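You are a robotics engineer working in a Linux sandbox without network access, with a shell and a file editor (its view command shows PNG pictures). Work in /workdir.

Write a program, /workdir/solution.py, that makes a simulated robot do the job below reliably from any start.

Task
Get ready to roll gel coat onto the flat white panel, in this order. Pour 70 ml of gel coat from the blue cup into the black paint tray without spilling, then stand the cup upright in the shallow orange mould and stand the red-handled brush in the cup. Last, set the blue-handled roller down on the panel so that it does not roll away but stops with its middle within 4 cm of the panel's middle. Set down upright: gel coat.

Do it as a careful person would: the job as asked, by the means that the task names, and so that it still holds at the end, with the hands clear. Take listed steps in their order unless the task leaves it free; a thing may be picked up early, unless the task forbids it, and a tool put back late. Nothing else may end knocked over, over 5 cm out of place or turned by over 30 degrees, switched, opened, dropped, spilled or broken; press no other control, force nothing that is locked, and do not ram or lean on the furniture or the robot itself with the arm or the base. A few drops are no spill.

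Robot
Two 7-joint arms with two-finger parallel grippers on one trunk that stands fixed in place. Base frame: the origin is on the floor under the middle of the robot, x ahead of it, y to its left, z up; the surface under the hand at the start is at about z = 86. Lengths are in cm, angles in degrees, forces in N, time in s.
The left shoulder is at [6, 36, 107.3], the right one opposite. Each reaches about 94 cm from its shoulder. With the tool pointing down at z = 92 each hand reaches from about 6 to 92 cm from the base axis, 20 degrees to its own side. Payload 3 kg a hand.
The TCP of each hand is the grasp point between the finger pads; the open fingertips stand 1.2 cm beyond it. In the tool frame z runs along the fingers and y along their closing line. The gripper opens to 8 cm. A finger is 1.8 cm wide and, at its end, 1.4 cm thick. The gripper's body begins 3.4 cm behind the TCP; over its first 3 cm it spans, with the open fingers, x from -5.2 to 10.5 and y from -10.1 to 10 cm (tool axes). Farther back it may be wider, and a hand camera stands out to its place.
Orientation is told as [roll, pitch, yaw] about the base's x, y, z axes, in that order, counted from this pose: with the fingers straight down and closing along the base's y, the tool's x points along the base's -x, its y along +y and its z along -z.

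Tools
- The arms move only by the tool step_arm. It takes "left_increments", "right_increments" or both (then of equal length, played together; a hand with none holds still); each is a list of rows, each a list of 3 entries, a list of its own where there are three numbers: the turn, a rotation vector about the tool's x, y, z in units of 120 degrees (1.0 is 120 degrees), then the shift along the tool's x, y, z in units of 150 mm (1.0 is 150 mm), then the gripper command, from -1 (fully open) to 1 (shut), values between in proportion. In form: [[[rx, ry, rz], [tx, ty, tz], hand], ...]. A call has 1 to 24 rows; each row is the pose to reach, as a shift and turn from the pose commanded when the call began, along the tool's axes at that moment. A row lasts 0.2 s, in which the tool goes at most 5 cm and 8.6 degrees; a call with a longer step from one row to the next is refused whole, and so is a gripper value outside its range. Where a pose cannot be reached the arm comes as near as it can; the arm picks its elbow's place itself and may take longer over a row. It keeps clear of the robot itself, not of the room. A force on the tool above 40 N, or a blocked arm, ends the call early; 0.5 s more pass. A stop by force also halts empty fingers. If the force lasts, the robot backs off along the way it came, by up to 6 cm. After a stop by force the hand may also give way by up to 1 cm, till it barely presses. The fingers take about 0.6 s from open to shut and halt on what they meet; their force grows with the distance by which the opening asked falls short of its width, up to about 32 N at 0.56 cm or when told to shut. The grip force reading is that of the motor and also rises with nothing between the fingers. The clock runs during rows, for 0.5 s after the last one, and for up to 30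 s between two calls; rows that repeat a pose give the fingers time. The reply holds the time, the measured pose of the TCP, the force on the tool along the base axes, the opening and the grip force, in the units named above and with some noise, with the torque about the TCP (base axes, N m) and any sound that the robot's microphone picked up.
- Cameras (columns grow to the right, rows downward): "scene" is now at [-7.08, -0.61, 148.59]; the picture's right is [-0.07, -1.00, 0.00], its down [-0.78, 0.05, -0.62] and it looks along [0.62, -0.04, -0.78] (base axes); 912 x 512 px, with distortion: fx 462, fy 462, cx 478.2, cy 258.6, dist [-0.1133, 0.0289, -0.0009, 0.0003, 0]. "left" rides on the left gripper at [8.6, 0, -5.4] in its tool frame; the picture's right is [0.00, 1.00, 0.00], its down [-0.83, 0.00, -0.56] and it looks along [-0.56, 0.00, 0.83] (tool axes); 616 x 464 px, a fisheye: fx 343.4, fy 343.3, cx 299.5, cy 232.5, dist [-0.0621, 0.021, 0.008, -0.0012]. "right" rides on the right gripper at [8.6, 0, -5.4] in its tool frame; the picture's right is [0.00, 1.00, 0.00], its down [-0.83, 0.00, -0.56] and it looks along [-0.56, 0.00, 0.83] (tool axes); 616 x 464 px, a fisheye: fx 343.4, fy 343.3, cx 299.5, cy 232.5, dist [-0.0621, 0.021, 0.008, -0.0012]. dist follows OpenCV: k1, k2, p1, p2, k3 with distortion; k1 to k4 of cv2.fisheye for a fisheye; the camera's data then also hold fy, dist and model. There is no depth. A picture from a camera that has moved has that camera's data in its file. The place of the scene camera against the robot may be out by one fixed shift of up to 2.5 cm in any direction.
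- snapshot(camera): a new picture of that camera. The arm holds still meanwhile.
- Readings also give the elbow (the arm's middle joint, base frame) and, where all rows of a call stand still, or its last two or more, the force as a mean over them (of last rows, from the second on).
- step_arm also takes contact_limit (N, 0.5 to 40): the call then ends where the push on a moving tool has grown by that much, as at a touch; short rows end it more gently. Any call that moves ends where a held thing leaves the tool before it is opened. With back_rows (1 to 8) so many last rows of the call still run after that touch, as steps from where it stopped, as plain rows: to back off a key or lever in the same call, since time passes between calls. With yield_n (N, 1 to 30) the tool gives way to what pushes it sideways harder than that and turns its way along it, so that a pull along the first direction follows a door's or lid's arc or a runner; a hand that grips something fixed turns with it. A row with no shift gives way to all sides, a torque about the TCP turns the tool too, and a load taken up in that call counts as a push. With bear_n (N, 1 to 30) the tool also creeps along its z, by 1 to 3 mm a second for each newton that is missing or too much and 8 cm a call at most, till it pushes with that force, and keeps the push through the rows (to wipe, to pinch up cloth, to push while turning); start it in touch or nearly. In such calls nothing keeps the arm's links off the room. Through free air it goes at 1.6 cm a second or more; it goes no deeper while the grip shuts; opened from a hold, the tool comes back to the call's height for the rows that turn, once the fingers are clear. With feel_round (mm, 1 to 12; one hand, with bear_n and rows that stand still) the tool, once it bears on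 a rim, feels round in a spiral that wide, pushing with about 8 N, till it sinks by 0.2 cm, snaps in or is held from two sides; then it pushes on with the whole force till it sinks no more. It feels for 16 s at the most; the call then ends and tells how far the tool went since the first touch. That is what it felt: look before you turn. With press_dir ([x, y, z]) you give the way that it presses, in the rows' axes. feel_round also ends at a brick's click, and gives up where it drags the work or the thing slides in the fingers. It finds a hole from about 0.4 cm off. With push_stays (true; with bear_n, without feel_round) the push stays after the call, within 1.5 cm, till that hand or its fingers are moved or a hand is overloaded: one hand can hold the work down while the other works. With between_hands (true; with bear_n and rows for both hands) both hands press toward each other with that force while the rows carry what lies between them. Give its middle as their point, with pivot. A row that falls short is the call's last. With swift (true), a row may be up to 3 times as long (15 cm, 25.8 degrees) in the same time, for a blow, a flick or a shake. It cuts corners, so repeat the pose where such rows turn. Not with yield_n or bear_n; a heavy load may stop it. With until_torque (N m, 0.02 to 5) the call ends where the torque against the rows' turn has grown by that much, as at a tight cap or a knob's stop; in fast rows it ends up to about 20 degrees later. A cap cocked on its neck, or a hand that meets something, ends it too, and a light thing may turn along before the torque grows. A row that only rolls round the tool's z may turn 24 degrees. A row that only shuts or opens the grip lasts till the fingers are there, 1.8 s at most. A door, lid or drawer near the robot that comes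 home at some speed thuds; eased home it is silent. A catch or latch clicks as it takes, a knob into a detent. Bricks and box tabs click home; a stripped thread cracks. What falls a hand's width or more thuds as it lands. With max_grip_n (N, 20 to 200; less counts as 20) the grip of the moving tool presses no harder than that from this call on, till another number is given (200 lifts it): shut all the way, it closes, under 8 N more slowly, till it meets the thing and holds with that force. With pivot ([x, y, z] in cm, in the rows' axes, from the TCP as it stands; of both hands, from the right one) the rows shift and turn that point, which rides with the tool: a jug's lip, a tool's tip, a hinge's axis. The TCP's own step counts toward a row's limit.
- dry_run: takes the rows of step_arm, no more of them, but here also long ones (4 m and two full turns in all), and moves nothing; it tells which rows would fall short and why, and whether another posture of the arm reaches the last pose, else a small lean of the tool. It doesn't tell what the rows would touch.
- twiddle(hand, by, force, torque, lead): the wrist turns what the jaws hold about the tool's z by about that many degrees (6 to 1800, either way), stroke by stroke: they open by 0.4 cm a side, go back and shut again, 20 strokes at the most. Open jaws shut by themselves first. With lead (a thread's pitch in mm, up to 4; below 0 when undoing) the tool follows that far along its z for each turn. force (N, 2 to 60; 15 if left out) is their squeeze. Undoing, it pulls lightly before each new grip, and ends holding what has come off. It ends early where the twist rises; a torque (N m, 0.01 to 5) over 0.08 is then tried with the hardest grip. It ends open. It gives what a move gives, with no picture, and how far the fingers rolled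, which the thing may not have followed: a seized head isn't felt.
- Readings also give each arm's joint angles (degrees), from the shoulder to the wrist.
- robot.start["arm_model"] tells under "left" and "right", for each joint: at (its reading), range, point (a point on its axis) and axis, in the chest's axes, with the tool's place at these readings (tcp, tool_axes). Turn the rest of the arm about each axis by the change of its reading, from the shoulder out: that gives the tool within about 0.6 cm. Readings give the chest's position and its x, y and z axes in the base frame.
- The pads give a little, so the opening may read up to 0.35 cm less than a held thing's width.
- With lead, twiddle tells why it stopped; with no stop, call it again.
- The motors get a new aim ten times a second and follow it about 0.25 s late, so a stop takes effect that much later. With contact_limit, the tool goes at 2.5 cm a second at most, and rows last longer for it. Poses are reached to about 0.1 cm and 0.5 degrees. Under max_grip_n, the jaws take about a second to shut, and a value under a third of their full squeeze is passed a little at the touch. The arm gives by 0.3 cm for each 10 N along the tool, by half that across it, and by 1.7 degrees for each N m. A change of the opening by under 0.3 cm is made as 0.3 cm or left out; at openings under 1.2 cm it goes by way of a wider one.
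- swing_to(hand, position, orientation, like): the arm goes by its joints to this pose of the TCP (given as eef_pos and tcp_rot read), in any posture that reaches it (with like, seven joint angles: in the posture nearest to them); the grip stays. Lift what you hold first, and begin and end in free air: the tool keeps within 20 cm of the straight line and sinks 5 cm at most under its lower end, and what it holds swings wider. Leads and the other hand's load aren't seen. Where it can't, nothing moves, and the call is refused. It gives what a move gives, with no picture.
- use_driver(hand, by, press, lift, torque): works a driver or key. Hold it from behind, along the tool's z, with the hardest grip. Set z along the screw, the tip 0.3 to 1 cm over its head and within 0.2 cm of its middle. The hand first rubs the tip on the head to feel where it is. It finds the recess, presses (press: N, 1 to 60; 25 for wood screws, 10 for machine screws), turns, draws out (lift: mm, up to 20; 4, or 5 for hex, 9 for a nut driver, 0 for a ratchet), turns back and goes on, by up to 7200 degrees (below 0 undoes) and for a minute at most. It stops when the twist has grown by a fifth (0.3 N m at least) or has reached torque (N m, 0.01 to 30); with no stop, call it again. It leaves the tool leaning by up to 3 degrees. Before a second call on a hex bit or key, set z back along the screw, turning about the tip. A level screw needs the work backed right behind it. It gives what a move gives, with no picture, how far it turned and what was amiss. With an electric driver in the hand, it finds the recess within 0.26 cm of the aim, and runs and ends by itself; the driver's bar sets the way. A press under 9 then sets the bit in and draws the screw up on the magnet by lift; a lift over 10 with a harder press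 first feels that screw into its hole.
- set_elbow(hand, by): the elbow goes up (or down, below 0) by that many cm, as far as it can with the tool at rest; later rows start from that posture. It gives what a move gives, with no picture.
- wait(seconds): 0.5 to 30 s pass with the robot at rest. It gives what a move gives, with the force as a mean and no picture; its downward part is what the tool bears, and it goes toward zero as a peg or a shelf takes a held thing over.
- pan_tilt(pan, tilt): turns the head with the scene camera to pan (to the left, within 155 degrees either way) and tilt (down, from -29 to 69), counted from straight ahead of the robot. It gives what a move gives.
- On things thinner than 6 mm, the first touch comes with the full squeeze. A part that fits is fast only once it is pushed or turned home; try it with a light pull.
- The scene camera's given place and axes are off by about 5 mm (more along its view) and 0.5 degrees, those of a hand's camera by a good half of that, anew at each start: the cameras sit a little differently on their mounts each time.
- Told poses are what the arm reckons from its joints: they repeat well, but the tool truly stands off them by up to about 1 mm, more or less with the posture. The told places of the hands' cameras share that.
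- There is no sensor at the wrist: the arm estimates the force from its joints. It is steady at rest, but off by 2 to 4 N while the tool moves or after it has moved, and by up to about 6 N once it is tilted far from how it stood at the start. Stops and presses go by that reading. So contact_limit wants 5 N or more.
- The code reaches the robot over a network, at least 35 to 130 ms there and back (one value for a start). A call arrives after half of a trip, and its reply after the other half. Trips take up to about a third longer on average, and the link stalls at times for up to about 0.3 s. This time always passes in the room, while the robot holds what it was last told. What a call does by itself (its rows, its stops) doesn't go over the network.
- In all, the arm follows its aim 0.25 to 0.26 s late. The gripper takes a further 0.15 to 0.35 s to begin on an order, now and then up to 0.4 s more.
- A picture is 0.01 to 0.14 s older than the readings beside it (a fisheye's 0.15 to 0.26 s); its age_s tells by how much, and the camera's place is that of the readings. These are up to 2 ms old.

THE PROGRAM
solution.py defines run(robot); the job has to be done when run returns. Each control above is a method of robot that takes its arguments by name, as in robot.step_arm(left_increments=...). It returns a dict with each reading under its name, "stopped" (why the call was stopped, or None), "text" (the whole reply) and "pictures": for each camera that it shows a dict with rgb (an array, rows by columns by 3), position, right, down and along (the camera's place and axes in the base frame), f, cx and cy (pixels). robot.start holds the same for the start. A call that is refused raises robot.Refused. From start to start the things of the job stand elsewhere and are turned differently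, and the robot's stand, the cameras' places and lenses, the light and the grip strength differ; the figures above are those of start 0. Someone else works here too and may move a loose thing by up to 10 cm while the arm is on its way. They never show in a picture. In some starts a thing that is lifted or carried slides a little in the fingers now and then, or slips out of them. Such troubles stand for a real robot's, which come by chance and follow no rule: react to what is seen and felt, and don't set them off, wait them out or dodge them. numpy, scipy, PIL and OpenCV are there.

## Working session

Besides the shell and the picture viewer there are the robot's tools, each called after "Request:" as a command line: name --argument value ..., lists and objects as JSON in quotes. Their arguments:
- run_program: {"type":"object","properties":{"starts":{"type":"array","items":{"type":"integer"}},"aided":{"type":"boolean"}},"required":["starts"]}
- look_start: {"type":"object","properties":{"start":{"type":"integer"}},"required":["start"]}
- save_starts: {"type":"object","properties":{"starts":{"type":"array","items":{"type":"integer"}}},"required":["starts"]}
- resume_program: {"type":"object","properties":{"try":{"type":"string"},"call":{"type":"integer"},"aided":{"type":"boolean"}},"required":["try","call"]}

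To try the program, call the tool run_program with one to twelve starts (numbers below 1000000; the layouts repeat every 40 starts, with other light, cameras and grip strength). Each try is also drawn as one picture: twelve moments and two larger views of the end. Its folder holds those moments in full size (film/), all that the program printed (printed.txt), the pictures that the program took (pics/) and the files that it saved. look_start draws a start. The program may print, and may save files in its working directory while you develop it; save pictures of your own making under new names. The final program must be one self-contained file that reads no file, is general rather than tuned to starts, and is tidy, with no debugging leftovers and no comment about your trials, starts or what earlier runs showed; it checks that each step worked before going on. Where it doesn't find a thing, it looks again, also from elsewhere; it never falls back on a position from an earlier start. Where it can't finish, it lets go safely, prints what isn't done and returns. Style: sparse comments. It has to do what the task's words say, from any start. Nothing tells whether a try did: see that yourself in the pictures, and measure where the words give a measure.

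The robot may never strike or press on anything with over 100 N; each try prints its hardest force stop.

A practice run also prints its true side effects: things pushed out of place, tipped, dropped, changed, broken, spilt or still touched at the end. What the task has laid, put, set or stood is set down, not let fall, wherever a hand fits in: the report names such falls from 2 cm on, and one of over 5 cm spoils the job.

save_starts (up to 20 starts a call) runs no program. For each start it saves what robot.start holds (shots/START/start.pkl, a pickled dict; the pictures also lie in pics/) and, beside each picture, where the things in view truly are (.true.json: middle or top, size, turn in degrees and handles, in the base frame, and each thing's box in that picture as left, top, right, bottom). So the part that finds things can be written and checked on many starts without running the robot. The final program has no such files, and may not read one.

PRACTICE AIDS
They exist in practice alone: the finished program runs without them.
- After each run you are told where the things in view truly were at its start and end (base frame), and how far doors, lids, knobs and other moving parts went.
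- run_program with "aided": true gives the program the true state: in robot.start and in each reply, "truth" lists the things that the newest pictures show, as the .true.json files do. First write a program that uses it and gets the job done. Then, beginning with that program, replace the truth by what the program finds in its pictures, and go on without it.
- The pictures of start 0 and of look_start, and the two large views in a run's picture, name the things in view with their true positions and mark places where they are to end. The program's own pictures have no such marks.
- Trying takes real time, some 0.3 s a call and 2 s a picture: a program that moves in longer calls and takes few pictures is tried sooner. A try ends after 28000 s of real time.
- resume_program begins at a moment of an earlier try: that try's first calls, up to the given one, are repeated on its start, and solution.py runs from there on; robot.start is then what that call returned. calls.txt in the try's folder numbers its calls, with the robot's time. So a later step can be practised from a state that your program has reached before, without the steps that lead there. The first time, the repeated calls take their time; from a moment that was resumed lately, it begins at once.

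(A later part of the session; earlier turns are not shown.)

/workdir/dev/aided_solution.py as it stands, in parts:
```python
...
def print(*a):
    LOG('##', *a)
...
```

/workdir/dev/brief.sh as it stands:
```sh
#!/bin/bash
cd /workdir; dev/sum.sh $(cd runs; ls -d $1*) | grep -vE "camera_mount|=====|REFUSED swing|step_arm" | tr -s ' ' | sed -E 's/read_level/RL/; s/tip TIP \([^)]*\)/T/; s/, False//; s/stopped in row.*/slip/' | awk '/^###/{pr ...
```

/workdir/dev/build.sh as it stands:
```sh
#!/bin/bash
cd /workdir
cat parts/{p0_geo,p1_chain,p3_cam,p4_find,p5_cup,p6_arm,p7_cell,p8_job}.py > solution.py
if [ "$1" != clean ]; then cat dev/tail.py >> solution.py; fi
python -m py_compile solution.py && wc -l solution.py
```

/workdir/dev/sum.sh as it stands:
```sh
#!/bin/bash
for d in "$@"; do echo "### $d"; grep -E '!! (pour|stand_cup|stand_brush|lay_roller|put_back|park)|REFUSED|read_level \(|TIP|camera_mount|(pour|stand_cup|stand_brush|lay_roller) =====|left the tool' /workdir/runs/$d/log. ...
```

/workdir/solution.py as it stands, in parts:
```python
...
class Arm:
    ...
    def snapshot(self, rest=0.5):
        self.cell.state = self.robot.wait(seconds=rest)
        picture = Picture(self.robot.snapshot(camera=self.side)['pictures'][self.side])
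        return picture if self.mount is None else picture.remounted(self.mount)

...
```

Request:
run_program --starts '[20,21,22,23,24]'

```text
start 20: the program ran to its end; ended at 399 s after 219 calls; force stops 0; side effects: none; picture: runs/021_start20/film.png
truly, at the start (base frame, cm): gel coat cup middle [44.1, 18.5, 91.0], turned -169.0 degrees; paint tray middle [57.7, -12.7, 89.2], turned -9.0 degrees; mould top [76.0, 25.5, 86.6], turned -91.0 degrees; laminating brush middle [47.3, 37.9, 86.8], turned 169.0 degrees; resin roller middle [58.8, -42.1, 87.2], turned -25.0 degrees; fibreglass panel middle [87.0, -13.0, 86.6], turned 0.0 degrees; roller drum middle [69.7, -47.8, 87.2], turned to 1.3 degrees (shut 0.0, open 360.0); hatch mould middle [76.0, 25.5, 87.3], turned -91.0 degrees
truly, at the end (base frame, cm): gel coat cup middle [76.0, 25.2, 91.6], turned -152.0 degrees; paint tray middle [57.3, -12.7, 89.2], turned -8.0 degrees; mould top [76.0, 25.5, 86.6], turned -91.0 degrees; laminating brush middle [76.1, 25.1, 98.0], turned -39.0 degrees; resin roller middle [87.4, -14.9, 88.4], turned 130.0 degrees; fibreglass panel middle [87.0, -13.0, 86.6], turned 0.0 degrees; vice screw bar middle [32.5, 92.0, 90.6], turned to 0.0 degrees (shut 0.0, open 200.0); front carton flap middle [57.0, -90.3, 97.9], turned to 214.2 degrees (shut 0.0, open 190.0)
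truly, parts that move: roller drum turns from 0 (shut) to 360 (open) degrees: 1.3 at the start, -50.3 to 9.4 on the way, -50.3 at the end; vice jaw slides from 0 (shut) to 80 (open) mm: 0 at the start, 0 to 0 on the way, 0 at the end; vice screw bar turns from 0 (shut) to 200 (open) degrees: 0 at the start, 0 to 0 on the way, 0 at the end; front carton flap turns from 0 (shut) to 190 (open) degrees: 214.2 at the start, 214.2 to 214.2 on the way, 214.2 at the end; catalyst pump slides from 0 (shut) to 13 (open) mm: -0 at the start, -0 to -0 on the way, -0 at the end; fume fan vanes turns from 0 (shut) to 180 (open) degrees: 0 at the start, 0 to 0 on the way, 0 at the end; resin scale tare button slides from 0 (shut) to 2 (open) mm: -0 at the start, -0 to -0 on the way, -0 at the end; fume fan speed dial turns from 0 (shut) to 120 (open) degrees: 0 at the start, 0 to 0 on the way, 0 at the end
Poured 69 ml.
All done.

start 21: the program ran to its end; ended at 432 s after 246 calls; force stops 0; side effects: none; picture: runs/021_start21/film.png
truly, at the start (base frame, cm): gel coat cup middle [43.4, 17.9, 91.0], turned 12.0 degrees; paint tray middle [40.5, -11.0, 89.2], turned 3.0 degrees; mould top [61.5, 30.0, 86.6], turned -90.0 degrees; laminating brush middle [36.3, 36.6, 86.8], turned 136.0 degrees; resin roller middle [54.5, -47.0, 87.2], turned -112.0 degrees; fibreglass panel middle [72.8, 1.8, 86.6], turned 170.0 degrees; fume fan vanes middle [93.5, -7.1, 112.5], turned to 0.0 degrees (shut 0.0, open 180.0); hatch mould middle [61.5, 30.0, 87.3], turned -90.0 degrees; mixing cup middle [79.5, 39.0, 91.0], turned -90.0 degrees; resin jug middle [78.3, 53.0, 93.2], turned 100.0 degrees
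truly, at the end (base frame, cm): gel coat cup middle [61.5, 30.0, 91.6], turned 22.0 degrees; paint tray middle [40.5, -11.0, 89.2], turned 3.0 degrees; mould top [61.5, 30.0, 86.6], turned -90.0 degrees; laminating brush middle [61.4, 29.8, 98.0], turned -81.0 degrees; resin roller middle [71.1, 1.0, 88.4], turned 45.0 degrees; fibreglass panel middle [72.8, 1.8, 86.6], turned 170.0 degrees; front carton flap middle [42.0, -95.3, 97.9], turned to 214.2 degrees (shut 0.0, open 190.0); left carton flap middle [64.1, -70.0, 99.0], turned to 200.2 degrees (shut 0.0, open 190.0); rubber mallet middle [38.0, -84.7, 88.6], turned -94.0 degrees
truly, parts that move: fume fan vanes turns from 0 (shut) to 180 (open) degrees: 0 at the start, 0 to 0 on the way, 0 at the end; vice jaw slides from 0 (shut) to 80 (open) mm: 0 at the start, 0 to 0 on the way, 0 at the end; front carton flap turns from 0 (shut) to 190 (open) degrees: 214.2 at the start, 214.2 to 214.2 on the way, 214.2 at the end; left carton flap turns from 0 (shut) to 190 (open) degrees: 200.2 at the start, 200.2 to 200.2 on the way, 200.2 at the end; roller drum turns from 0 (shut) to 360 (open) degrees: 0.9 at the start, 0.8 to 3.7 on the way, 3.7 at the end; catalyst pump slides from 0 (shut) to 13 (open) mm: -0 at the start, -0 to -0 on the way, -0 at the end; resin scale tare button slides from 0 (shut) to 2 (open) mm: -0 at the start, -0 to -0 on the way, -0 at the end; fume fan speed dial turns from 0 (shut) to 120 (open) degrees: 0 at the start, 0 to 0 on the way, 0 at the end
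Poured 69 ml.
All done.

start 22: the program ran to its end; ended at 584 s after 329 calls; force stops 0; side effects: none; picture: runs/021_start22/film.png
truly, at the start (base frame, cm): gel coat cup middle [25.5, 5.8, 91.0], turned -63.0 degrees; paint tray middle [36.3, -25.6, 89.2], turned -64.0 degrees; mould top [55.0, 16.5, 86.6], turned -94.0 degrees; laminating brush middle [29.3, 22.6, 86.8], turned 52.0 degrees; resin roller middle [51.5, -61.5, 87.2], turned -90.0 degrees; fibreglass panel middle [67.0, -23.0, 86.6], turned 0.0 degrees; hatch mould middle [55.0, 16.5, 87.3], turned -94.0 degrees; mixing cup middle [76.5, 24.0, 91.0], turned -90.0 degrees; catalyst pump middle [97.4, 25.0, 113.1], slid to -0.0 (shut 0.0, open 1.3); fume fan vanes middle [88.4, -12.1, 112.5], turned to 0.0 degrees (shut 0.0, open 180.0); mixing cup middle [74.5, 34.0, 91.0], turned -90.0 degrees
truly, at the end (base frame, cm): gel coat cup middle [55.1, 16.4, 91.6], turned -47.0 degrees; paint tray middle [36.3, -25.6, 89.2], turned -64.0 degrees; mould top [55.0, 16.5, 86.6], turned -94.0 degrees; laminating brush middle [21.0, 24.9, 86.7], turned 15.0 degrees; resin roller middle [51.5, -61.5, 87.2], turned -90.0 degrees; fibreglass panel middle [67.0, -23.0, 86.6], turned 0.0 degrees; vice jaw middle [20.0, 82.0, 93.0], slid to 0.0 (shut 0.0, open 8.0); left carton flap middle [59.1, -75.0, 99.0], turned to 200.2 degrees (shut 0.0, open 190.0); front carton flap middle [37.0, -100.3, 97.9], turned to 214.2 degrees (shut 0.0, open 190.0); roller drum middle [51.0, -73.7, 87.2], turned to 0.9 degrees (shut 0.0, open 360.0)
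truly, parts that move: catalyst pump slides from 0 (shut) to 13 (open) mm: -0 at the start, -0 to -0 on the way, -0 at the end; fume fan vanes turns from 0 (shut) to 180 (open) degrees: 0 at the start, 0 to 0 on the way, 0 at the end; left carton flap turns from 0 (shut) to 190 (open) degrees: 200.2 at the start, 200.2 to 200.2 on the way, 200.2 at the end; front carton flap turns from 0 (shut) to 190 (open) degrees: 214.2 at the start, 214.2 to 214.2 on the way, 214.2 at the end; roller drum turns from 0 (shut) to 360 (open) degrees: 0.9 at the start, 0.9 to 0.9 on the way, 0.9 at the end; vice jaw slides from 0 (shut) to 80 (open) mm: 0 at the start, 0 to 0 on the way, 0 at the end; resin scale tare button slides from 0 (shut) to 2 (open) mm: -0 at the start, -0 to -0 on the way, -0 at the end; fume fan speed dial turns from 0 (shut) to 120 (open) degrees: 0 at the start, 0 to 0 on the way, 0 at the end
Poured 69 ml.
Not done: stand the brush in the cup; lay the roller on the panel (the left arm has no way there).

start 23: the program ran to its end; ended at 451 s after 260 calls; force stops 0; side effects: none; picture: runs/021_start23/film.png
truly, at the start (base frame, cm): gel coat cup middle [53.5, 10.5, 91.0], turned -13.0 degrees; paint tray middle [30.2, -12.0, 89.2], turned -93.0 degrees; mould top [56.5, 30.0, 86.6], turned -90.0 degrees; laminating brush middle [28.9, 24.0, 86.8], turned -107.0 degrees; resin roller middle [45.3, -45.4, 87.2], turned -52.0 degrees; fibreglass panel middle [59.7, -8.9, 86.6], turned -80.0 degrees; fume fan vanes middle [88.4, -7.1, 112.5], turned to 0.0 degrees (shut 0.0, open 180.0); hatch mould middle [56.5, 30.0, 87.3], turned -90.0 degrees; mixing cup middle [76.5, 29.0, 91.0], turned -90.0 degrees; mixing cup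 middle [74.5, 39.0, 91.0], turned -90.0 degrees; catalyst pump middle [97.4, 30.0, 113.1], slid to -0.0 (shut 0.0, open 1.3); fume fan middle [92.5, -8.1, 105.9], turned -105.0 degrees; fume fan speed dial middle [85.7, -6.3, 90.7], turned to 0.0 degrees (shut 0.0, open 120.0); wax sponge middle [85.0, -26.5, 87.3]
truly, at the end (base frame, cm): gel coat cup middle [56.6, 30.0, 91.6], turned 8.0 degrees; paint tray middle [30.2, -12.0, 89.2], turned -93.0 degrees; mould top [56.5, 30.0, 86.6], turned -90.0 degrees; laminating brush middle [56.7, 30.2, 98.0], turned 82.0 degrees; resin roller middle [58.3, -7.8, 88.4], turned -25.0 degrees; fibreglass panel middle [59.7, -9.0, 86.6], turned -80.0 degrees; left carton flap middle [59.1, -70.0, 99.0], turned to 200.2 degrees (shut 0.0, open 190.0); front carton flap middle [37.0, -95.3, 97.9], turned to 214.2 degrees (shut 0.0, open 190.0); wiring bag middle [58.3, -87.2, 96.7]; rubber mallet middle [33.0, -84.7, 88.6], turned -94.0 degrees
truly, parts that move: fume fan vanes turns from 0 (shut) to 180 (open) degrees: 0 at the start, 0 to 0 on the way, 0 at the end; catalyst pump slides from 0 (shut) to 13 (open) mm: -0 at the start, -0 to -0 on the way, -0 at the end; fume fan speed dial turns from 0 (shut) to 120 (open) degrees: 0 at the start, 0 to 0 on the way, 0 at the end; left carton flap turns from 0 (shut) to 190 (open) degrees: 200.2 at the start, 200.2 to 200.2 on the way, 200.2 at the end; front carton flap turns from 0 (shut) to 190 (open) degrees: 214.2 at the start, 214.2 to 214.2 on the way, 214.2 at the end; resin scale tare button slides from 0 (shut) to 2 (open) mm: -0 at the start, -0 to -0 on the way, -0 at the end; vice jaw slides from 0 (shut) to 80 (open) mm: 0 at the start, 0 to 0 on the way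, 0 at the end; vice screw bar turns from 0 (shut) to 200 (open) degrees: 0 at the start, 0 to 0 on the way, 0 at the end
Poured 70 ml.
All done.

start 24: the program ran to its end; ended at 750 s after 441 calls; force stops 0; side effects: none; picture: runs/021_start24/film.png
truly, at the start (base frame, cm): gel coat cup middle [38.7, 22.0, 91.0], turned -67.0 degrees; paint tray middle [40.0, -10.0, 89.2], turned -90.0 degrees; mould top [53.3, 42.3, 86.6], turned 90.0 degrees; laminating brush middle [27.8, 24.6, 86.8], turned -82.0 degrees; resin roller middle [45.4, -49.3, 87.2], turned -171.0 degrees; fibreglass panel middle [65.9, -5.2, 86.6], turned 170.0 degrees; hatch mould middle [53.3, 42.3, 87.3], turned 90.0 degrees; fume fan vanes middle [88.5, -2.1, 112.5], turned to 0.0 degrees (shut 0.0, open 180.0); mixing cup middle [76.5, 34.0, 91.0], turned -90.0 degrees; mixing cup middle [74.5, 44.0, 91.0], turned -90.0 degrees; resin jug middle [73.3, 58.0, 93.2], turned 100.0 degrees; catalyst pump middle [97.4, 35.0, 113.1], slid to -0.0 (shut 0.0, open 1.3)
truly, at the end (base frame, cm): gel coat cup middle [53.7, 42.8, 91.6], turned -88.0 degrees; paint tray middle [40.0, -10.0, 89.2], turned -90.0 degrees; mould top [53.3, 42.3, 86.6], turned 90.0 degrees; laminating brush middle [50.8, 38.8, 95.9], turned -115.0 degrees; resin roller middle [45.4, -49.3, 87.2], turned -171.0 degrees; fibreglass panel middle [65.9, -5.2, 86.6], turned 170.0 degrees; front carton flap middle [37.0, -90.3, 97.9], turned to 214.2 degrees (shut 0.0, open 190.0); left carton flap middle [59.1, -65.0, 99.0], turned to 200.2 degrees (shut 0.0, open 190.0); wiring bag middle [58.4, -82.2, 96.7]; rubber mallet middle [33.0, -79.7, 88.6], turned -94.0 degrees; roller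 drum middle [33.2, -50.8, 87.2], turned to 0.9 degrees (shut 0.0, open 360.0); wiring bag middle [58.3, -82.2, 92.8], turned -89.0 degrees
truly, parts that move: fume fan vanes turns from 0 (shut) to 180 (open) degrees: 0 at the start, 0 to 0 on the way, 0 at the end; catalyst pump slides from 0 (shut) to 13 (open) mm: -0 at the start, -0 to -0 on the way, -0 at the end; front carton flap turns from 0 (shut) to 190 (open) degrees: 214.2 at the start, 214.2 to 214.2 on the way, 214.2 at the end; left carton flap turns from 0 (shut) to 190 (open) degrees: 200.2 at the start, 200.2 to 200.2 on the way, 200.2 at the end; back carton flap turns from 0 (shut) to 190 (open) degrees: 6.7 at the start, 6.7 to 6.7 on the way, 6.7 at the end; roller drum turns from 0 (shut) to 360 (open) degrees: 0.9 at the start, 0.9 to 0.9 on the way, 0.9 at the end; vent cock turns from 0 (shut) to 90 (open) degrees: 0 at the start, 0 to 0 on the way, 0 at the end; resin scale tare button slides from 0 (shut) to 2 (open) mm: -0 at the start, -0 to -0 on the way, -0 at the end
Poured 70 ml.
Not done: stand the brush in the cup; lay the roller on the panel (the brush was not found).
```

View /workdir/runs/021_start22/film.png

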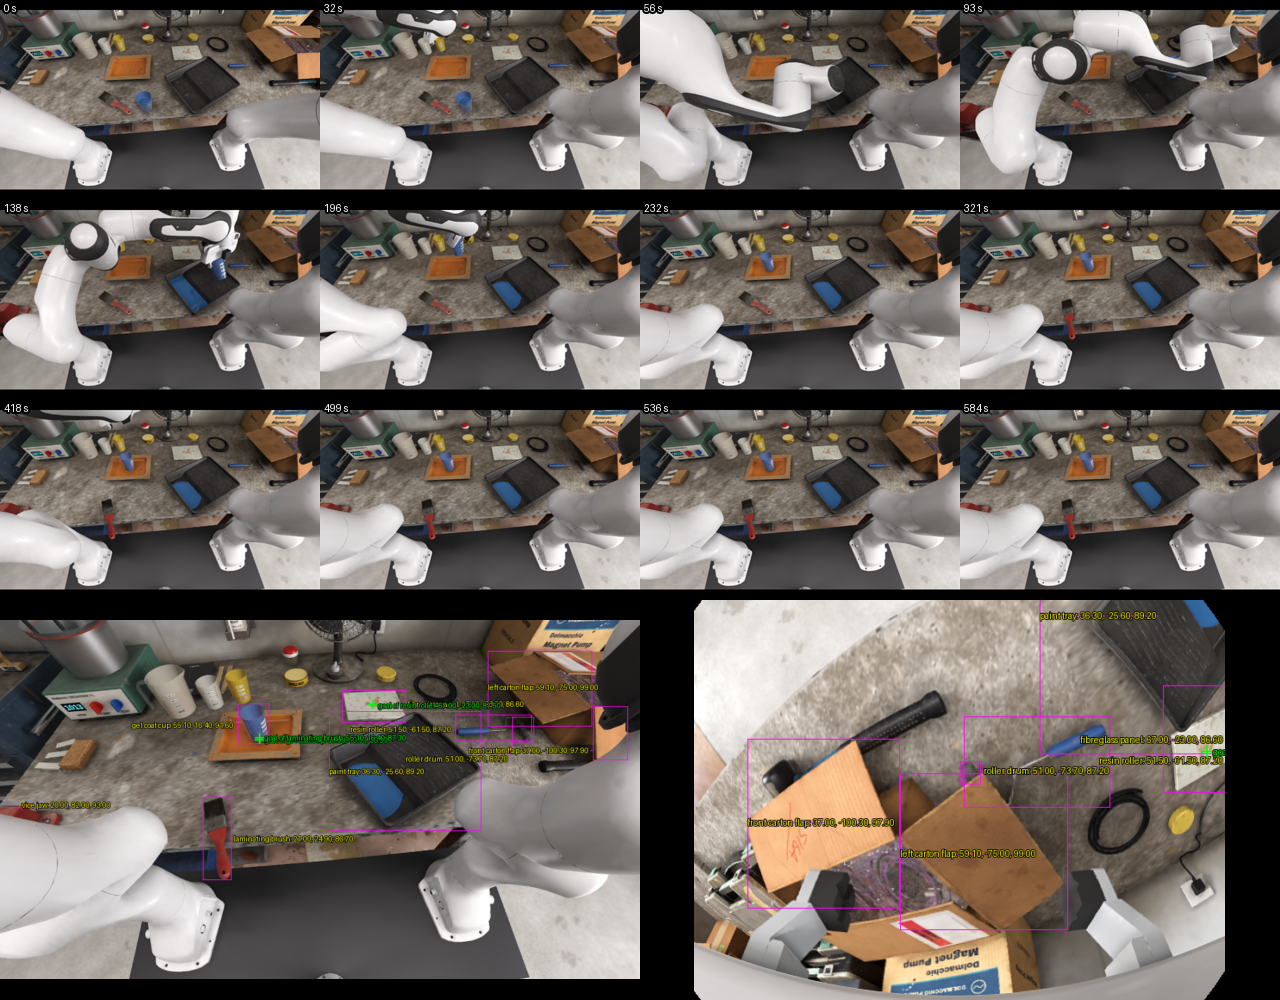

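View /workdir/runs/021_start24/film.png

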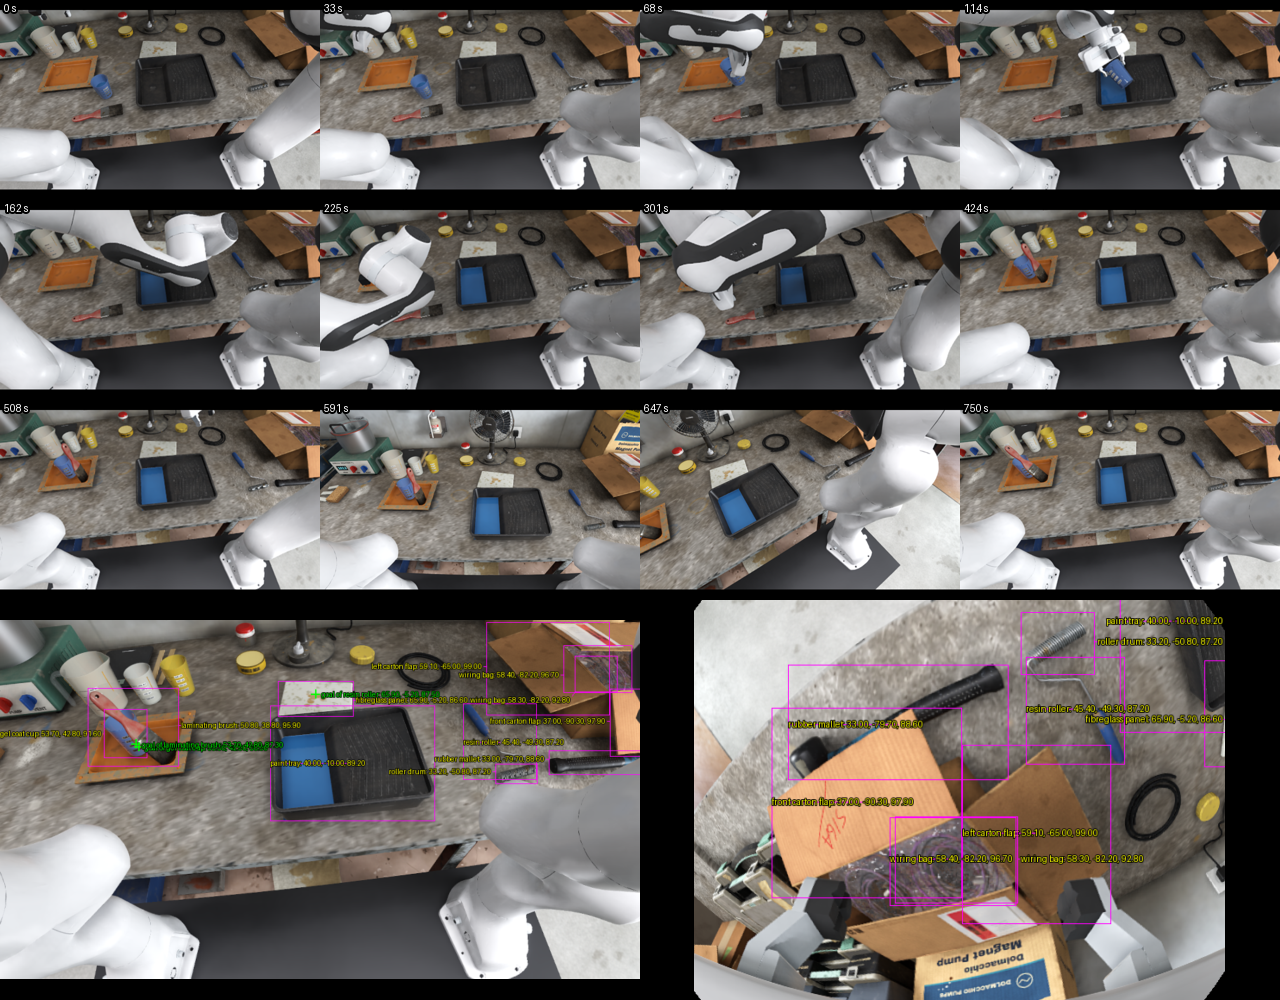

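```bash
cd /workdir; cp solution.py dev/clean_v1.py; dev/build.sh
```

```text
1457 solution.py
```

Request:
run_program --starts '[22,24,20]' --aided true

```text
start 22: the program ran to its end; ended at 452 s after 257 calls; force stops 0; side effects: wire flap left was changed; picture: runs/022_start22/film.png
truly, at the start (base frame, cm): gel coat cup middle [25.5, 5.8, 91.0], turned -63.0 degrees; paint tray middle [36.3, -25.6, 89.2], turned -64.0 degrees; mould top [55.0, 16.5, 86.6], turned -94.0 degrees; laminating brush middle [29.3, 22.6, 86.8], turned 52.0 degrees; resin roller middle [51.5, -61.5, 87.2], turned -90.0 degrees; fibreglass panel middle [67.0, -23.0, 86.6], turned 0.0 degrees; hatch mould middle [55.0, 16.5, 87.3], turned -94.0 degrees; mixing cup middle [76.5, 24.0, 91.0], turned -90.0 degrees; catalyst pump middle [97.4, 25.0, 113.1], slid to -0.0 (shut 0.0, open 1.3); fume fan vanes middle [88.4, -12.1, 112.5], turned to 0.0 degrees (shut 0.0, open 180.0); mixing cup middle [74.5, 34.0, 91.0], turned -90.0 degrees
truly, at the end (base frame, cm): gel coat cup middle [55.1, 16.5, 91.6], turned -48.0 degrees; paint tray middle [36.3, -25.6, 89.2], turned -64.0 degrees; mould top [55.0, 16.5, 86.6], turned -94.0 degrees; laminating brush middle [55.2, 16.6, 98.0], turned 77.0 degrees; resin roller middle [65.6, -24.0, 88.4], turned 55.0 degrees; fibreglass panel middle [67.0, -23.0, 86.6], turned 0.0 degrees; left carton flap middle [59.2, -75.8, 105.9], turned to 147.2 degrees (shut 0.0, open 190.0); vice jaw middle [20.0, 82.0, 93.0], slid to 0.0 (shut 0.0, open 8.0); front carton flap middle [37.0, -100.3, 97.9], turned to 214.2 degrees (shut 0.0, open 190.0)
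truly, parts that move: catalyst pump slides from 0 (shut) to 13 (open) mm: -0 at the start, -0 to -0 on the way, -0 at the end; fume fan vanes turns from 0 (shut) to 180 (open) degrees: 0 at the start, 0 to 0 on the way, 0 at the end; left carton flap turns from 0 (shut) to 190 (open) degrees: 200.2 at the start, 147.2 to 200.2 on the way, 147.2 at the end; front carton flap turns from 0 (shut) to 190 (open) degrees: 214.2 at the start, 214.2 to 214.2 on the way, 214.2 at the end; roller drum turns from 0 (shut) to 360 (open) degrees: 0.9 at the start, 0.3 to 37.7 on the way, 37.7 at the end; vice jaw slides from 0 (shut) to 80 (open) mm: 0 at the start, 0 to 0 on the way, 0 at the end; resin scale tare button slides from 0 (shut) to 2 (open) mm: -0 at the start, -0 to -0 on the way, -0 at the end; fume fan speed dial turns from 0 (shut) to 120 (open) degrees: 0 at the start, 0 to 0 on the way, 0 at the end
Poured 71 ml.
All done.

start 24: the program ran to its end; ended at 504 s after 295 calls; force stops 0; side effects: none; picture: runs/022_start24/film.png
truly, at the start (base frame, cm): gel coat cup middle [38.7, 22.0, 91.0], turned -67.0 degrees; paint tray middle [40.0, -10.0, 89.2], turned -90.0 degrees; mould top [53.3, 42.3, 86.6], turned 90.0 degrees; laminating brush middle [27.8, 24.6, 86.8], turned -82.0 degrees; resin roller middle [45.4, -49.3, 87.2], turned -171.0 degrees; fibreglass panel middle [65.9, -5.2, 86.6], turned 170.0 degrees; hatch mould middle [53.3, 42.3, 87.3], turned 90.0 degrees; fume fan vanes middle [88.5, -2.1, 112.5], turned to 0.0 degrees (shut 0.0, open 180.0); mixing cup middle [76.5, 34.0, 91.0], turned -90.0 degrees; mixing cup middle [74.5, 44.0, 91.0], turned -90.0 degrees; resin jug middle [73.3, 58.0, 93.2],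 turned 100.0 degrees; catalyst pump middle [97.4, 35.0, 113.1], slid to -0.0 (shut 0.0, open 1.3)
truly, at the end (base frame, cm): gel coat cup middle [53.4, 42.4, 91.6], turned -87.0 degrees; paint tray middle [40.0, -10.0, 89.2], turned -90.0 degrees; mould top [53.3, 42.3, 86.6], turned 90.0 degrees; laminating brush middle [53.4, 40.4, 97.8], turned 90.0 degrees; resin roller middle [64.3, -5.7, 88.4], turned 45.0 degrees; fibreglass panel middle [65.9, -5.2, 86.6], turned 170.0 degrees; front carton flap middle [37.0, -90.3, 97.9], turned to 214.2 degrees (shut 0.0, open 190.0); left carton flap middle [59.1, -65.0, 99.0], turned to 200.2 degrees (shut 0.0, open 190.0); wiring bag middle [58.4, -82.2, 96.7]; rubber mallet middle [33.0, -79.7, 88.6], turned -94.0 degrees; wiring bag middle [58.3, -82.2, 92.8], turned -89.0 degrees
truly, parts that move: fume fan vanes turns from 0 (shut) to 180 (open) degrees: 0 at the start, 0 to 0 on the way, 0 at the end; catalyst pump slides from 0 (shut) to 13 (open) mm: -0 at the start, -0 to -0 on the way, -0 at the end; front carton flap turns from 0 (shut) to 190 (open) degrees: 214.2 at the start, 214.2 to 214.2 on the way, 214.2 at the end; left carton flap turns from 0 (shut) to 190 (open) degrees: 200.2 at the start, 200.2 to 200.2 on the way, 200.2 at the end; back carton flap turns from 0 (shut) to 190 (open) degrees: 6.7 at the start, 6.7 to 6.7 on the way, 6.7 at the end; roller drum turns from 0 (shut) to 360 (open) degrees: 0.9 at the start, 0.9 to 4.1 on the way, 4.1 at the end; vent cock turns from 0 (shut) to 90 (open) degrees: 0 at the start, 0 to 0 on the way, 0 at the end; resin scale tare button slides from 0 (shut) to 2 (open) mm: -0 at the start, -0 to -0 on the way, -0 at the end
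Poured 70 ml.
All done.

start 20: the program ran to its end; ended at 543 s after 304 calls; force stops 0; side effects: none; picture: runs/022_start20/film.png
truly, at the start (base frame, cm): gel coat cup middle [44.1, 18.5, 91.0], turned -169.0 degrees; paint tray middle [57.7, -12.7, 89.2], turned -9.0 degrees; mould top [76.0, 25.5, 86.6], turned -91.0 degrees; laminating brush middle [47.3, 37.9, 86.8], turned 169.0 degrees; resin roller middle [58.8, -42.1, 87.2], turned -25.0 degrees; fibreglass panel middle [87.0, -13.0, 86.6], turned 0.0 degrees; roller drum middle [69.7, -47.8, 87.2], turned to 1.3 degrees (shut 0.0, open 360.0); hatch mould middle [76.0, 25.5, 87.3], turned -91.0 degrees
truly, at the end (base frame, cm): gel coat cup middle [75.9, 25.3, 91.6], turned 160.0 degrees; paint tray middle [57.7, -12.7, 89.2], turned -9.0 degrees; mould top [76.0, 25.5, 86.6], turned -91.0 degrees; laminating brush middle [76.0, 25.2, 98.0], turned -54.0 degrees; resin roller middle [85.3, -13.9, 88.4], turned 57.0 degrees; fibreglass panel middle [87.0, -13.0, 86.6], turned 0.0 degrees; front carton flap middle [57.0, -90.3, 97.9], turned to 214.2 degrees (shut 0.0, open 190.0)
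truly, parts that move: roller drum turns from 0 (shut) to 360 (open) degrees: 1.3 at the start, 1.3 to 41.9 on the way, 41.9 at the end; vice jaw slides from 0 (shut) to 80 (open) mm: 0 at the start, 0 to 0 on the way, 0 at the end; vice screw bar turns from 0 (shut) to 200 (open) degrees: 0 at the start, 0 to 0 on the way, 0 at the end; front carton flap turns from 0 (shut) to 190 (open) degrees: 214.2 at the start, 214.2 to 214.2 on the way, 214.2 at the end; catalyst pump slides from 0 (shut) to 13 (open) mm: -0 at the start, -0 to -0 on the way, -0 at the end; fume fan vanes turns from 0 (shut) to 180 (open) degrees: 0 at the start, 0 to 0 on the way, 0 at the end; resin scale tare button slides from 0 (shut) to 2 (open) mm: -0 at the start, -0 to -0 on the way, -0 at the end; fume fan speed dial turns from 0 (shut) to 120 (open) degrees: 0 at the start, 0 to 0 on the way, 0 at the end
Poured 71 ml.
All done.
```

```bash
cd /workdir; ls runs/021_start24 runs/021_start24/film; ls runs/021_start24/pics | grep png | tr '\n' ' '; echo; awk '$2>205 && $2<440' runs/021_start24/calls.txt | grep -v dry_run | tr '\n' ';'; echo; cat runs/021_start24/pics/$(ls runs/021_start24/pics | grep json | sed -n 40p)
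```

```text
runs/021_start24:
calls.txt
film
film.png
pics
printed.txt
solution.py

runs/021_start24/film:
00_0s.png
01_33s.png
02_68s.png
03_114s.png
04_162s.png
05_225s.png
06_301s.png
07_424s.png
08_508s.png
09_591s.png
10_647s.png
11_750s.png
000_left.png 000_right.png 000_scene.png 010_scene.png 016_left.png 021_left.png 026_left.png 031_left.png 037_left.png 042_left.png 048_left.png 051_left.png 056_left.png 061_left.png 067_left.png 072_left.png 077_left.png 083_left.png 094_left.png 099_left.png 105_left.png 116_left.png 120_left.png 126_left.png 128_left.png 132_left.png 140_left.png 144_left.png 149_left.png 154_scene.png 161_left.png 164_left.png 179_left.png 183_left.png 188_scene.png 194_right.png 199_right.png 204_right.png 211_right.png 214_right.png 231_right.png 236_right.png 239_right.png 272_left.png 276_left.png 280_left.png 286_scene.png 293_left.png 298_left.png 304_scene.png 311_left.png 315_left.png 322_scene.png 328_left.png 332_left.png 341_right.png 346_right.png 354_left.png 360_left.png 370_right.png 377_right.png 388_left.png 392_scene.png 400_right.png 404_right.png 411_scene.png 417_left.png 421_left.png 426_scene.png 433_left.png 437_left.png 447_right.png 453_right.png 461_left.png 465_left.png 476_right.png 481_right.png 
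121 205.2 s wait;122 205.2 s snapshot;124 210.6 s step_arm;125 211.3 s step_arm;126 213.1 s swing_to;127 213.2 s snapshot;128 217.1 s step_arm;130 222.2 s step_arm;131 225.3 s step_arm;132 226.3 s wait;133 226.4 s snapshot;134 228.4 s step_arm;135 229.4 s wait;136 229.5 s snapshot;137 231.2 s wait;138 233.9 s step_arm;139 236.1 s step_arm;141 241.2 s step_arm;142 244.1 s step_arm;143 245.7 s wait;144 247.4 s step_arm;146 252.6 s step_arm;147 254.2 s swing_to;148 255.2 s wait;149 255.3 s snapshot;151 260.1 s step_arm;152 261.2 s wait;153 261.2 s snapshot;155 266.1 s step_arm;156 268.0 s swing_to;157 268.1 s snapshot;159 274.3 s step_arm;160 276.8 s step_arm;161 279.4 s swing_to;162 280.5 s wait;163 280.5 s snapshot;165 284.3 s step_arm;166 285.4 s wait;167 285.4 s snapshot;169 290.6 s step_arm;170 291.5 s step_arm;171 292.5 s wait;172 292.6 s snapshot;173 295.9 s step_arm;175 300.9 s step_arm;176 302.1 s step_arm;177 303.1 s wait;178 303.2 s snapshot;179 305.1 s step_arm;180 306.2 s wait;181 306.2 s snapshot;182 307.1 s step_arm;183 308.9 s step_arm;184 311.1 s step_arm;185 313.2 s step_arm;187 318.3 s step_arm;188 322.9 s step_arm;189 326.5 s step_arm;190 328.7 s step_arm;191 331.0 s step_arm;192 334.6 s wait;194 337.4 s step_arm;195 338.4 s wait;196 338.5 s snapshot;197 340.6 s step_arm;199 342.4 s step_arm;200 343.4 s wait;201 343.5 s snapshot;202 347.0 s step_arm;203 348.0 s wait;204 348.1 s snapshot;205 349.0 s step_arm;206 350.8 s step_arm;207 352.9 s step_arm;208 354.9 s step_arm;210 360.0 s step_arm;211 365.8 s step_arm;212 366.8 s step_arm;213 368.3 s wait;214 370.2 s step_arm;215 371.8 s wait;216 372.5 s step_arm;218 377.6 s step_arm;219 379.7 s step_arm;220 380.8 s step_arm;221 382.9 s step_arm;222 386.4 s step_arm;223 388.6 s step_arm;225 389.4 s step_arm;226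 396.7 s swing_to;228 401.7 s step_arm;229 405.8 s step_arm;231 410.1 s step_arm;232 412.4 s swing_to;233 413.5 s wait;234 413.5 s snapshot;236 416.1 s step_arm;237 417.2 s wait;238 417.2 s snapshot;240 419.2 s step_arm;241 420.2 s wait;242 420.3 s snapshot;244 423.9 s step_arm;245 425.6 s swing_to;246 426.7 s pan_tilt;247 426.8 s snapshot;248 428.1 s pan_tilt;250 433.5 s step_arm;251 434.6 s step_arm;252 436.3 s swing_to;253 437.3 s wait;254 437.4 s snapshot;
{"position": [27.38, 13.84, 95.72], "right": [-0.984, -0.1785, -0.0002], "down": [-0.1476, 0.8131, 0.5632], "along": [-0.1003, 0.5541, -0.8264], "f": 343.4, "cx": 299.5, "cy": 232.5, "fy": 343.3, "dist": [-0.0621, 0.021, 0.008, -0.0012], "model": "fisheye", "age_s": 0.206}
```

```bash
cd /workdir; dev/brief.sh 022; awk '/^\[ *(2[3-9][0-9]|3[0-9][0-9]|4[0-1][0-9])\./' runs/022_start24/log.txt | grep -v "search" | cut -c1-230 | head -90
```

```text
022_start20  !! pick Trouble slip; !! pour Trouble slip; RL (133.9) ; T 69.41 ; RL (71.1) ; T 70.92 ; RL (62.7) ; !! pick Trouble slip; !! lay_roller Trouble slip;
022_start22  RL (134.1) ; T 69.37 ; RL (71.5) ; T 70.90 ; RL (66.6) ; T 71.51 ; RL (63.6) ;
022_start24  RL (134.2) ; T 69.35 ; RL (71.2) ; T 70.81 ; RL (63.9) ; !! pick Trouble slip; !! stand_brush Trouble slip; !! stand_brush Trouble the brush is no longer where it was;
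[ 231.6 #143]    step_arm l 6 play<set_jaws<pick<pick_handle [27.37 28.71 87.63] [ -4 -22  47 171 -13  53 -36] F [-1.1 -1.1  0.6] w 2.43 
[ 233.3 #144]    step_arm l 8 play<move<pick<pick_handle [27.28 28.7  93.38] [  4 -36  39 170  -7  64 -46] F [ 0.1 -1.6 -0.8] w 0.0 stopped in row 7 (left hand): the held thing left the tool; the commanded pose is now the measured
[ 233.3 #144] !! pick Trouble stopped in row 7 (left hand): the held thing left the tool; the commanded pose is now the measured one
[ 233.3 #144] !! stand_brush Trouble stopped in row 7 (left hand): the held thing left the tool; the commanded pose is now the measured one
[ 237.2 #146]    step_arm l 9 play<move<rise<put_back [ 27.29  28.78 106.04] [  8 -50  31 160  -8  87 -57] F [-1.5  1.  -2.4] w 0.0 
[ 239.8 #147]    step_arm l 6 play<set_jaws<put_back [ 27.29  28.77 106.03] [  8 -50  31 160  -8  87 -57] F [-1.4  1.1 -2.3] w 7.95 
[ 239.8 #147] put_back ===== None (0.0s)
[ 245.0 #149]    step_arm l 22 play<go<park [ 52.3   55.09 121.04] [-30  -3  11  99  -8  96 -35] F [ 0.3 -1.5  0.9] w 7.95 
[ 247.9 #150]    step_arm l 12 play<go<park [ 32.12  68.1  126.03] [-49 -25  -2 117  -1  89 -20] F [-1.4  1.2  0.6] w 7.95 
[ 247.9 #150] go left k 0 cost 0.00 best 0.00 n 1 / 1 tool [-150.3    0.1   -0.2] (0.1s)
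[ 251.3 #152]    step_arm r 6 play<set_jaws<put_back [ 31.96 -68.06 126.03] [-50 -26  -1 117   0  88 -21] F [ 1.  -2.4  1.3] w 8.01 
[ 251.3 #152] put_back ===== None (0.0s)
[ 256.4 #154]    step_arm l 22 play<go<view<locate [ 55.28  37.59 118.25] [-17  -6  24 108 -22  90 -59] F [ 0.3  0.2 -0.7] w 7.95 
[ 256.4 #154] go left k 53 cost 0.71 best 0.71 n 130 / 133 tool [112.5  27.1  -0.3] (0.0s)
[ 258.0 #155]    swing_to l 0 straighten<view<locate<stand_brush [ 55.28  37.57 118.23] [  2  -5   6 108 -23  91 -58] F [-0.9  0.  -1.5] w 7.95 
[ 259.0 #157] snap 31 left locate-view
[ 259.0 #157] spot cup in mould [53.41 42.27 86.6   0.  ] {'centre': [53.3, 42.3, 91.6], 'yaw': -87.0, 'tilt': 0} (0.1s)
[ 263.2 #159]    step_arm l 16 play<go<view<locate [ 29.33  20.25 109.97] [ 28 -35  14 146  -7  91 -34] F [-0.2 -0.5 -1. ] w 7.95 
[ 263.2 #159] go left k 67 cost 1.40 best 1.35 n 112 / 133 tool [107.9  27.   -0.3] (0.0s)
[ 264.2 #161] snap 32 left locate-view
[ 264.2 #161] spot brush [ 27.16  26.13  86.   281.95] {'centre': [27.1, 26.1, 86.8], 'yaw': -78.0, 'tilt': 0} (0.2s)
[ 269.5 #163]    step_arm l 20 play<go<park<use [ 31.84  68.02 125.94] [-16 -29 -26 117 -12  90  -9] F [ 1.6 -0.2  0.8] w 7.95 
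[ 269.5 #163] go left k 0 cost 0.00 best 0.00 n 1 / 1 tool [-149.8    0.1   -0.2] (0.1s)
[ 271.3 #164]    swing_to l 0 straighten<park<use<stand_brush [ 31.81  68.   125.94] [-50 -26   0 117   0  89 -21] F [-1.6 -0.2  0.9] w 7.95 
[ 271.3 #165] snap 33 scene stand_brush-cup_from_head
[ 274.6 #166]    step_arm l 6 play<set_jaws<pick<pick_handle [ 31.8   67.99 125.94] [-50 -26   0 117   0  89 -21] F [-1.8 -0.3  0.5] w 4.56 
[ 279.7 #168]    step_arm l 22 play<go<pick<pick_handle [ 55.33  27.12 109.58] [-10   6  32 109 -27  92 -41] F [-1.3  1.   1. ] w 4.56 
[ 282.7 #169]    step_arm l 12 play<go<pick<pick_handle [ 26.32  29.86 101.62] [  7 -48  32 165  -6  82 -51] F [-0.8 -2.  -1.3] w 4.56 
[ 282.7 #169] go left k 7 cost 16.08 best 16.08 n 1 / 8 tool [101.9  38.2   0. ] (0.1s)
[ 283.7 #171] snap 34 left pick_handle-pick
[ 283.7 #171] follow brush True [ 27.24  25.78  86.   281.95] {'centre': [27.1, 26.1, 86.8], 'yaw': -78.0, 'tilt': 0} (0.1s)
[ 285.7 #172]    step_arm l 6 play<move<pick<pick_handle [26.49 29.48 90.68] [  1 -30  42 172  -7  61 -40] F [ 1.5  0.1 -0.3] w 4.56 
[ 286.8 #174] snap 35 left pick_handle-pick
[ 286.8 #174] !! follow Trouble the brush is no longer where it was
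[ 286.8 #174] !! pick Trouble the brush is no longer where it was
[ 286.8 #174] !! stand_brush Trouble the brush is no longer where it was
[ 291.3 #176]    step_arm l 11 play<move<rise<put_back [ 26.46  29.48 106.02] [  6 -51  31 160  -7  89 -55] F [-1.  -0.2 -1.2] w 4.56 
[ 293.7 #177]    step_arm l 6 play<set_jaws<put_back [ 26.44  29.5  106.06] [  6 -51  31 160  -7  89 -55] F [-1.2 -0.3 -1. ] w 7.95 
[ 293.7 #177] put_back ===== None (0.0s)
[ 298.7 #179]    step_arm l 22 play<go<park [ 52.51  54.5  120.81] [-30  -2  12  99  -9  97 -34] F [ 0.   0.6 -0.6] w 7.95 
[ 301.7 #180]    step_arm l 12 play<go<park [ 31.95  67.96 125.93] [-49 -26  -1 118   0  88 -20] F [-0.1 -0.4 -0.1] w 7.95 
[ 301.7 #180] go left k 0 cost 0.00 best 0.00 n 1 / 1 tool [-149.9   -0.5    0. ] (0.1s)
[ 305.0 #182]    step_arm r 6 play<set_jaws<put_back [ 31.94 -68.06 126.02] [-50 -26  -1 117   0  88 -21] F [-0.1 -0.9  0.9] w 8.01 
[ 305.0 #182] put_back ===== None (0.0s)
[ 309.8 #184]    step_arm l 20 play<go<view<locate [ 56.36  38.23 118.22] [-18   1  24 100 -20  98 -46] F [-1.7 -2.3  1.1] w 7.95 
[ 309.8 #184] go left k 60 cost 0.72 best 0.71 n 130 / 133 tool [127.6  27.4  -0.1] (0.0s)
[ 311.4 #185]    swing_to l 0 straighten<view<locate<stand_brush [ 56.37  38.28 118.2 ] [-18   1  24 100 -20  98 -46] F [-2.1 -1.9  0.7] w 7.95 
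[ 312.4 #187] snap 36 left locate-view
[ 312.4 #187] spot cup in mould [53.4  42.27 86.6   0.  ] {'centre': [53.3, 42.3, 91.6], 'yaw': -87.0, 'tilt': 0} (0.1s)
[ 315.6 #189]    step_arm l 11 play<go<view<locate [ 26.26  20.91 109.99] [ 16 -54  30 155  -1  86 -68] F [-0.7  0.5  0.3] w 7.95 
[ 315.6 #189] go left k 53 cost 1.56 best 1.40 n 111 / 133 tool [79.2 27.2  0. ] (0.0s)
[ 317.3 #190]    swing_to l 0 straighten<view<locate<stand_brush [ 26.24  20.94 109.98] [ 51 -46   2 154 -19  90 -46] F [-1.1 -0.8 -0.6] w 7.95 
[ 318.4 #192] snap 37 left locate-view
[ 318.4 #192] spot brush [ 30.3   19.46  86.   284.06] {'centre': [30.3, 19.6, 86.8], 'yaw': -76.0, 'tilt': 0} (0.1s)
[ 323.7 #194]    step_arm l 22 play<go<park<use [ 54.92  46.89 120.8 ] [ 16  -5 -25 102  -9  92 -35] F [ 0.1 -0.1 -1.4] w 7.95 
[ 326.8 #195]    step_arm l 13 play<go<park<use [ 32.07  68.08 126.25] [ -4 -33 -33 116 -18  92  -4] F [ 0.6  0.3 -0.3] w 7.95 
[ 326.8 #195] go left k 0 cost 0.00 best 0.00 n 1 / 1 tool [-150.1   -0.3   -0.6] (0.1s)
[ 328.9 #196]    swing_to l 0 straighten<park<use<stand_brush [ 32.08  68.05 126.23] [-50 -26   0 117   0  89 -21] F [-0.3 -0.2  0.6] w 7.95 
[ 328.9 #197] snap 38 scene stand_brush-cup_from_head
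[ 334.9 #199]    step_arm r 22 play<go<view<calibrate [ 47.12  -7.45 119.46] [-11  -9  42 106   8  88  14] F [ 0.6 -1.7  1.3] w 8.01 
[ 337.2 #200]    step_arm r 8 play<go<view<calibrate [ 32.86  14.49 117.4 ] [ 5 15 63 92 -7 89 39] F [-0.8 -2.7  0.3] w 8.01 
[ 337.2 #200] go right k 100 cost 0.69 best 0.66 n 93 / 133 tool [-150.2   10.1    0. ] (0.0s)
[ 339.7 #201]    swing_to r 0 straighten<view<calibrate<pick [ 32.83  14.54 117.4 ] [58  8  2 92  5 89 30] F [-1.5 -1.   0.3] w 8.01 
[ 340.7 #203] snap 39 right calibrate-view
[ 344.1 #205]    step_arm r 13 play<go<view<calibrate [ 24.23  10.58 113.46] [ 62 -14   6 125   3  63 -21] F [-0.3 -0.3  1. ] w 8.01 
[ 344.1 #205] go right k 78 cost 1.40 best 1.13 n 51 / 133 tool [-92.8  -5.1   0.2] (0.0s)
[ 345.2 #207] snap 40 right calibrate-view
[ 350.0 #209]    step_arm r 20 play<go<view<calibrate [ 30.78  18.69 108.73] [ 61   7  10 109 -24  64 -87] F [-0.4 -2.  -2.3] w 8.01 
[ 350.0 #209] go right k 38 cost 1.71 best 1.71 n 102 / 133 tool [-11.2  20.   -0.2] (0.0s)
[ 351.1 #211] snap 41 right calibrate-view
[ 351.1 #211] camera_mount [-0.04  0.07  0.4   0.06 -0.02  0.02] (1.2s)
[ 354.6 #212]    step_arm r 6 play<set_jaws<pick<pick_handle [ 30.83  18.71 108.74] [ 61   7  10 109 -24  64 -87] F [ 0.3 -1.4 -2.4] w 4.59 
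[ 358.5 #214]    step_arm r 16 play<go<pick<pick_handle [ 29.36  23.19 101.62] [ 66  24   5  92  -9  74 -30] F [-0.6 -2.2  0.5] w 4.59 
[ 358.5 #214] go right k 0 cost 4.60 best 4.60 n 2 / 5 tool [-76.   12.   -0.1] (0.1s)
[ 359.5 #216] snap 42 right pick_handle-pick
[ 359.5 #216] follow brush True [ 30.29  19.69  86.   283.87] {'centre': [30.3, 19.6, 86.8], 'yaw': -76.0, 'tilt': 0} (0.1s)
[ 362.0 #217]    step_arm r 6 play<move<pick<pick_handle [29.32 23.35 90.55] [ 54  33  19  97 -18  63 -23] F [ 0.  -1.2  1.1] w 4.59 
[ 363.1 #219] snap 43 right pick_handle-pick
[ 363.1 #219] follow brush True [ 30.28  19.67  86.   283.97] {'centre': [30.3, 19.6, 86.8], 'yaw': -76.0, 'tilt': 0} (0.1s)
[ 364.1 #220]    step_arm r 1 play<move<pick<pick_handle [29.37 23.34 90.18] [ 54  33  18  97 -19  63 -23] F [-0.1 -1.6  1.1] w 4.59 
[ 365.8 #221]    step_arm r 6 play<move<pick<pick_handle [29.42 23.36 87.46] [ 55  36  18  97 -20  60 -22] F [-1.1 -1.2  2.5] w 4.59 
[ 368.0 #222]    step_arm r 6 play<set_jaws<pick<pick_handle [29.41 23.35 87.46] [ 55  36  18  97 -20  60 -22] F [-0.3  0.1  0.2] w 2.28 
[ 370.1 #223]    step_arm r 8 play<move<pick<pick_handle [29.38 23.37 94.53] [ 54  30  20  95 -17  68 -24] F [-1.3 -0.1  0.4] w 2.28 
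[ 370.1 #223] pick ===== True (2.3s)
[ 375.2 #225]    step_arm r 22 play<go<stand_brush [ 33.76  14.79 114.5 ] [ 50 -11   9 132  71  29 -89] F [-0.6  0.8 -1.5] w 2.28 
[ 379.2 #226]    step_arm r 17 play<go<stand_brush [ 53.24  41.97 114.57] [ 58  53  -2  50  89  32 -94] F [-0.4 -1.3 -1.6] w 2.28 
[ 379.2 #226] go right k 10 cost 1.52 best 1.52 n 5 / 19 tool [-90.8 -78.    0.4] (0.1s)
[ 380.2 #228] snap 44 right stand_brush
[ 380.2 #228] held_brush [-0.01  0.15  0.05] pitch 2.3478817868799724 mid [ 53.21  42.59 110.76] dir [ 0.   -0.04 -1.  ] {'centre': [53.2, 42.6, 110.5], 'yaw': 88.0, 'tilt': 90} (0.0s)
[ 380.2 #229] snap 45 scene stand_brush-cup_from_head
```

```bash
cd /workdir; cat > dev/peek.py <<'EOF'
def run(robot):
    print({k: v for k, v in robot.start.items() if k not in ('pictures', 'truth', 'arm_model', 'text')})
    print(robot.start.get('text', '')[:300])
    for cam in ('scene', 'right', 'left'):
        robot.snapshot(camera=cam)
EOF
cp dev/peek.py solution.py
```

```text
(no output)
```

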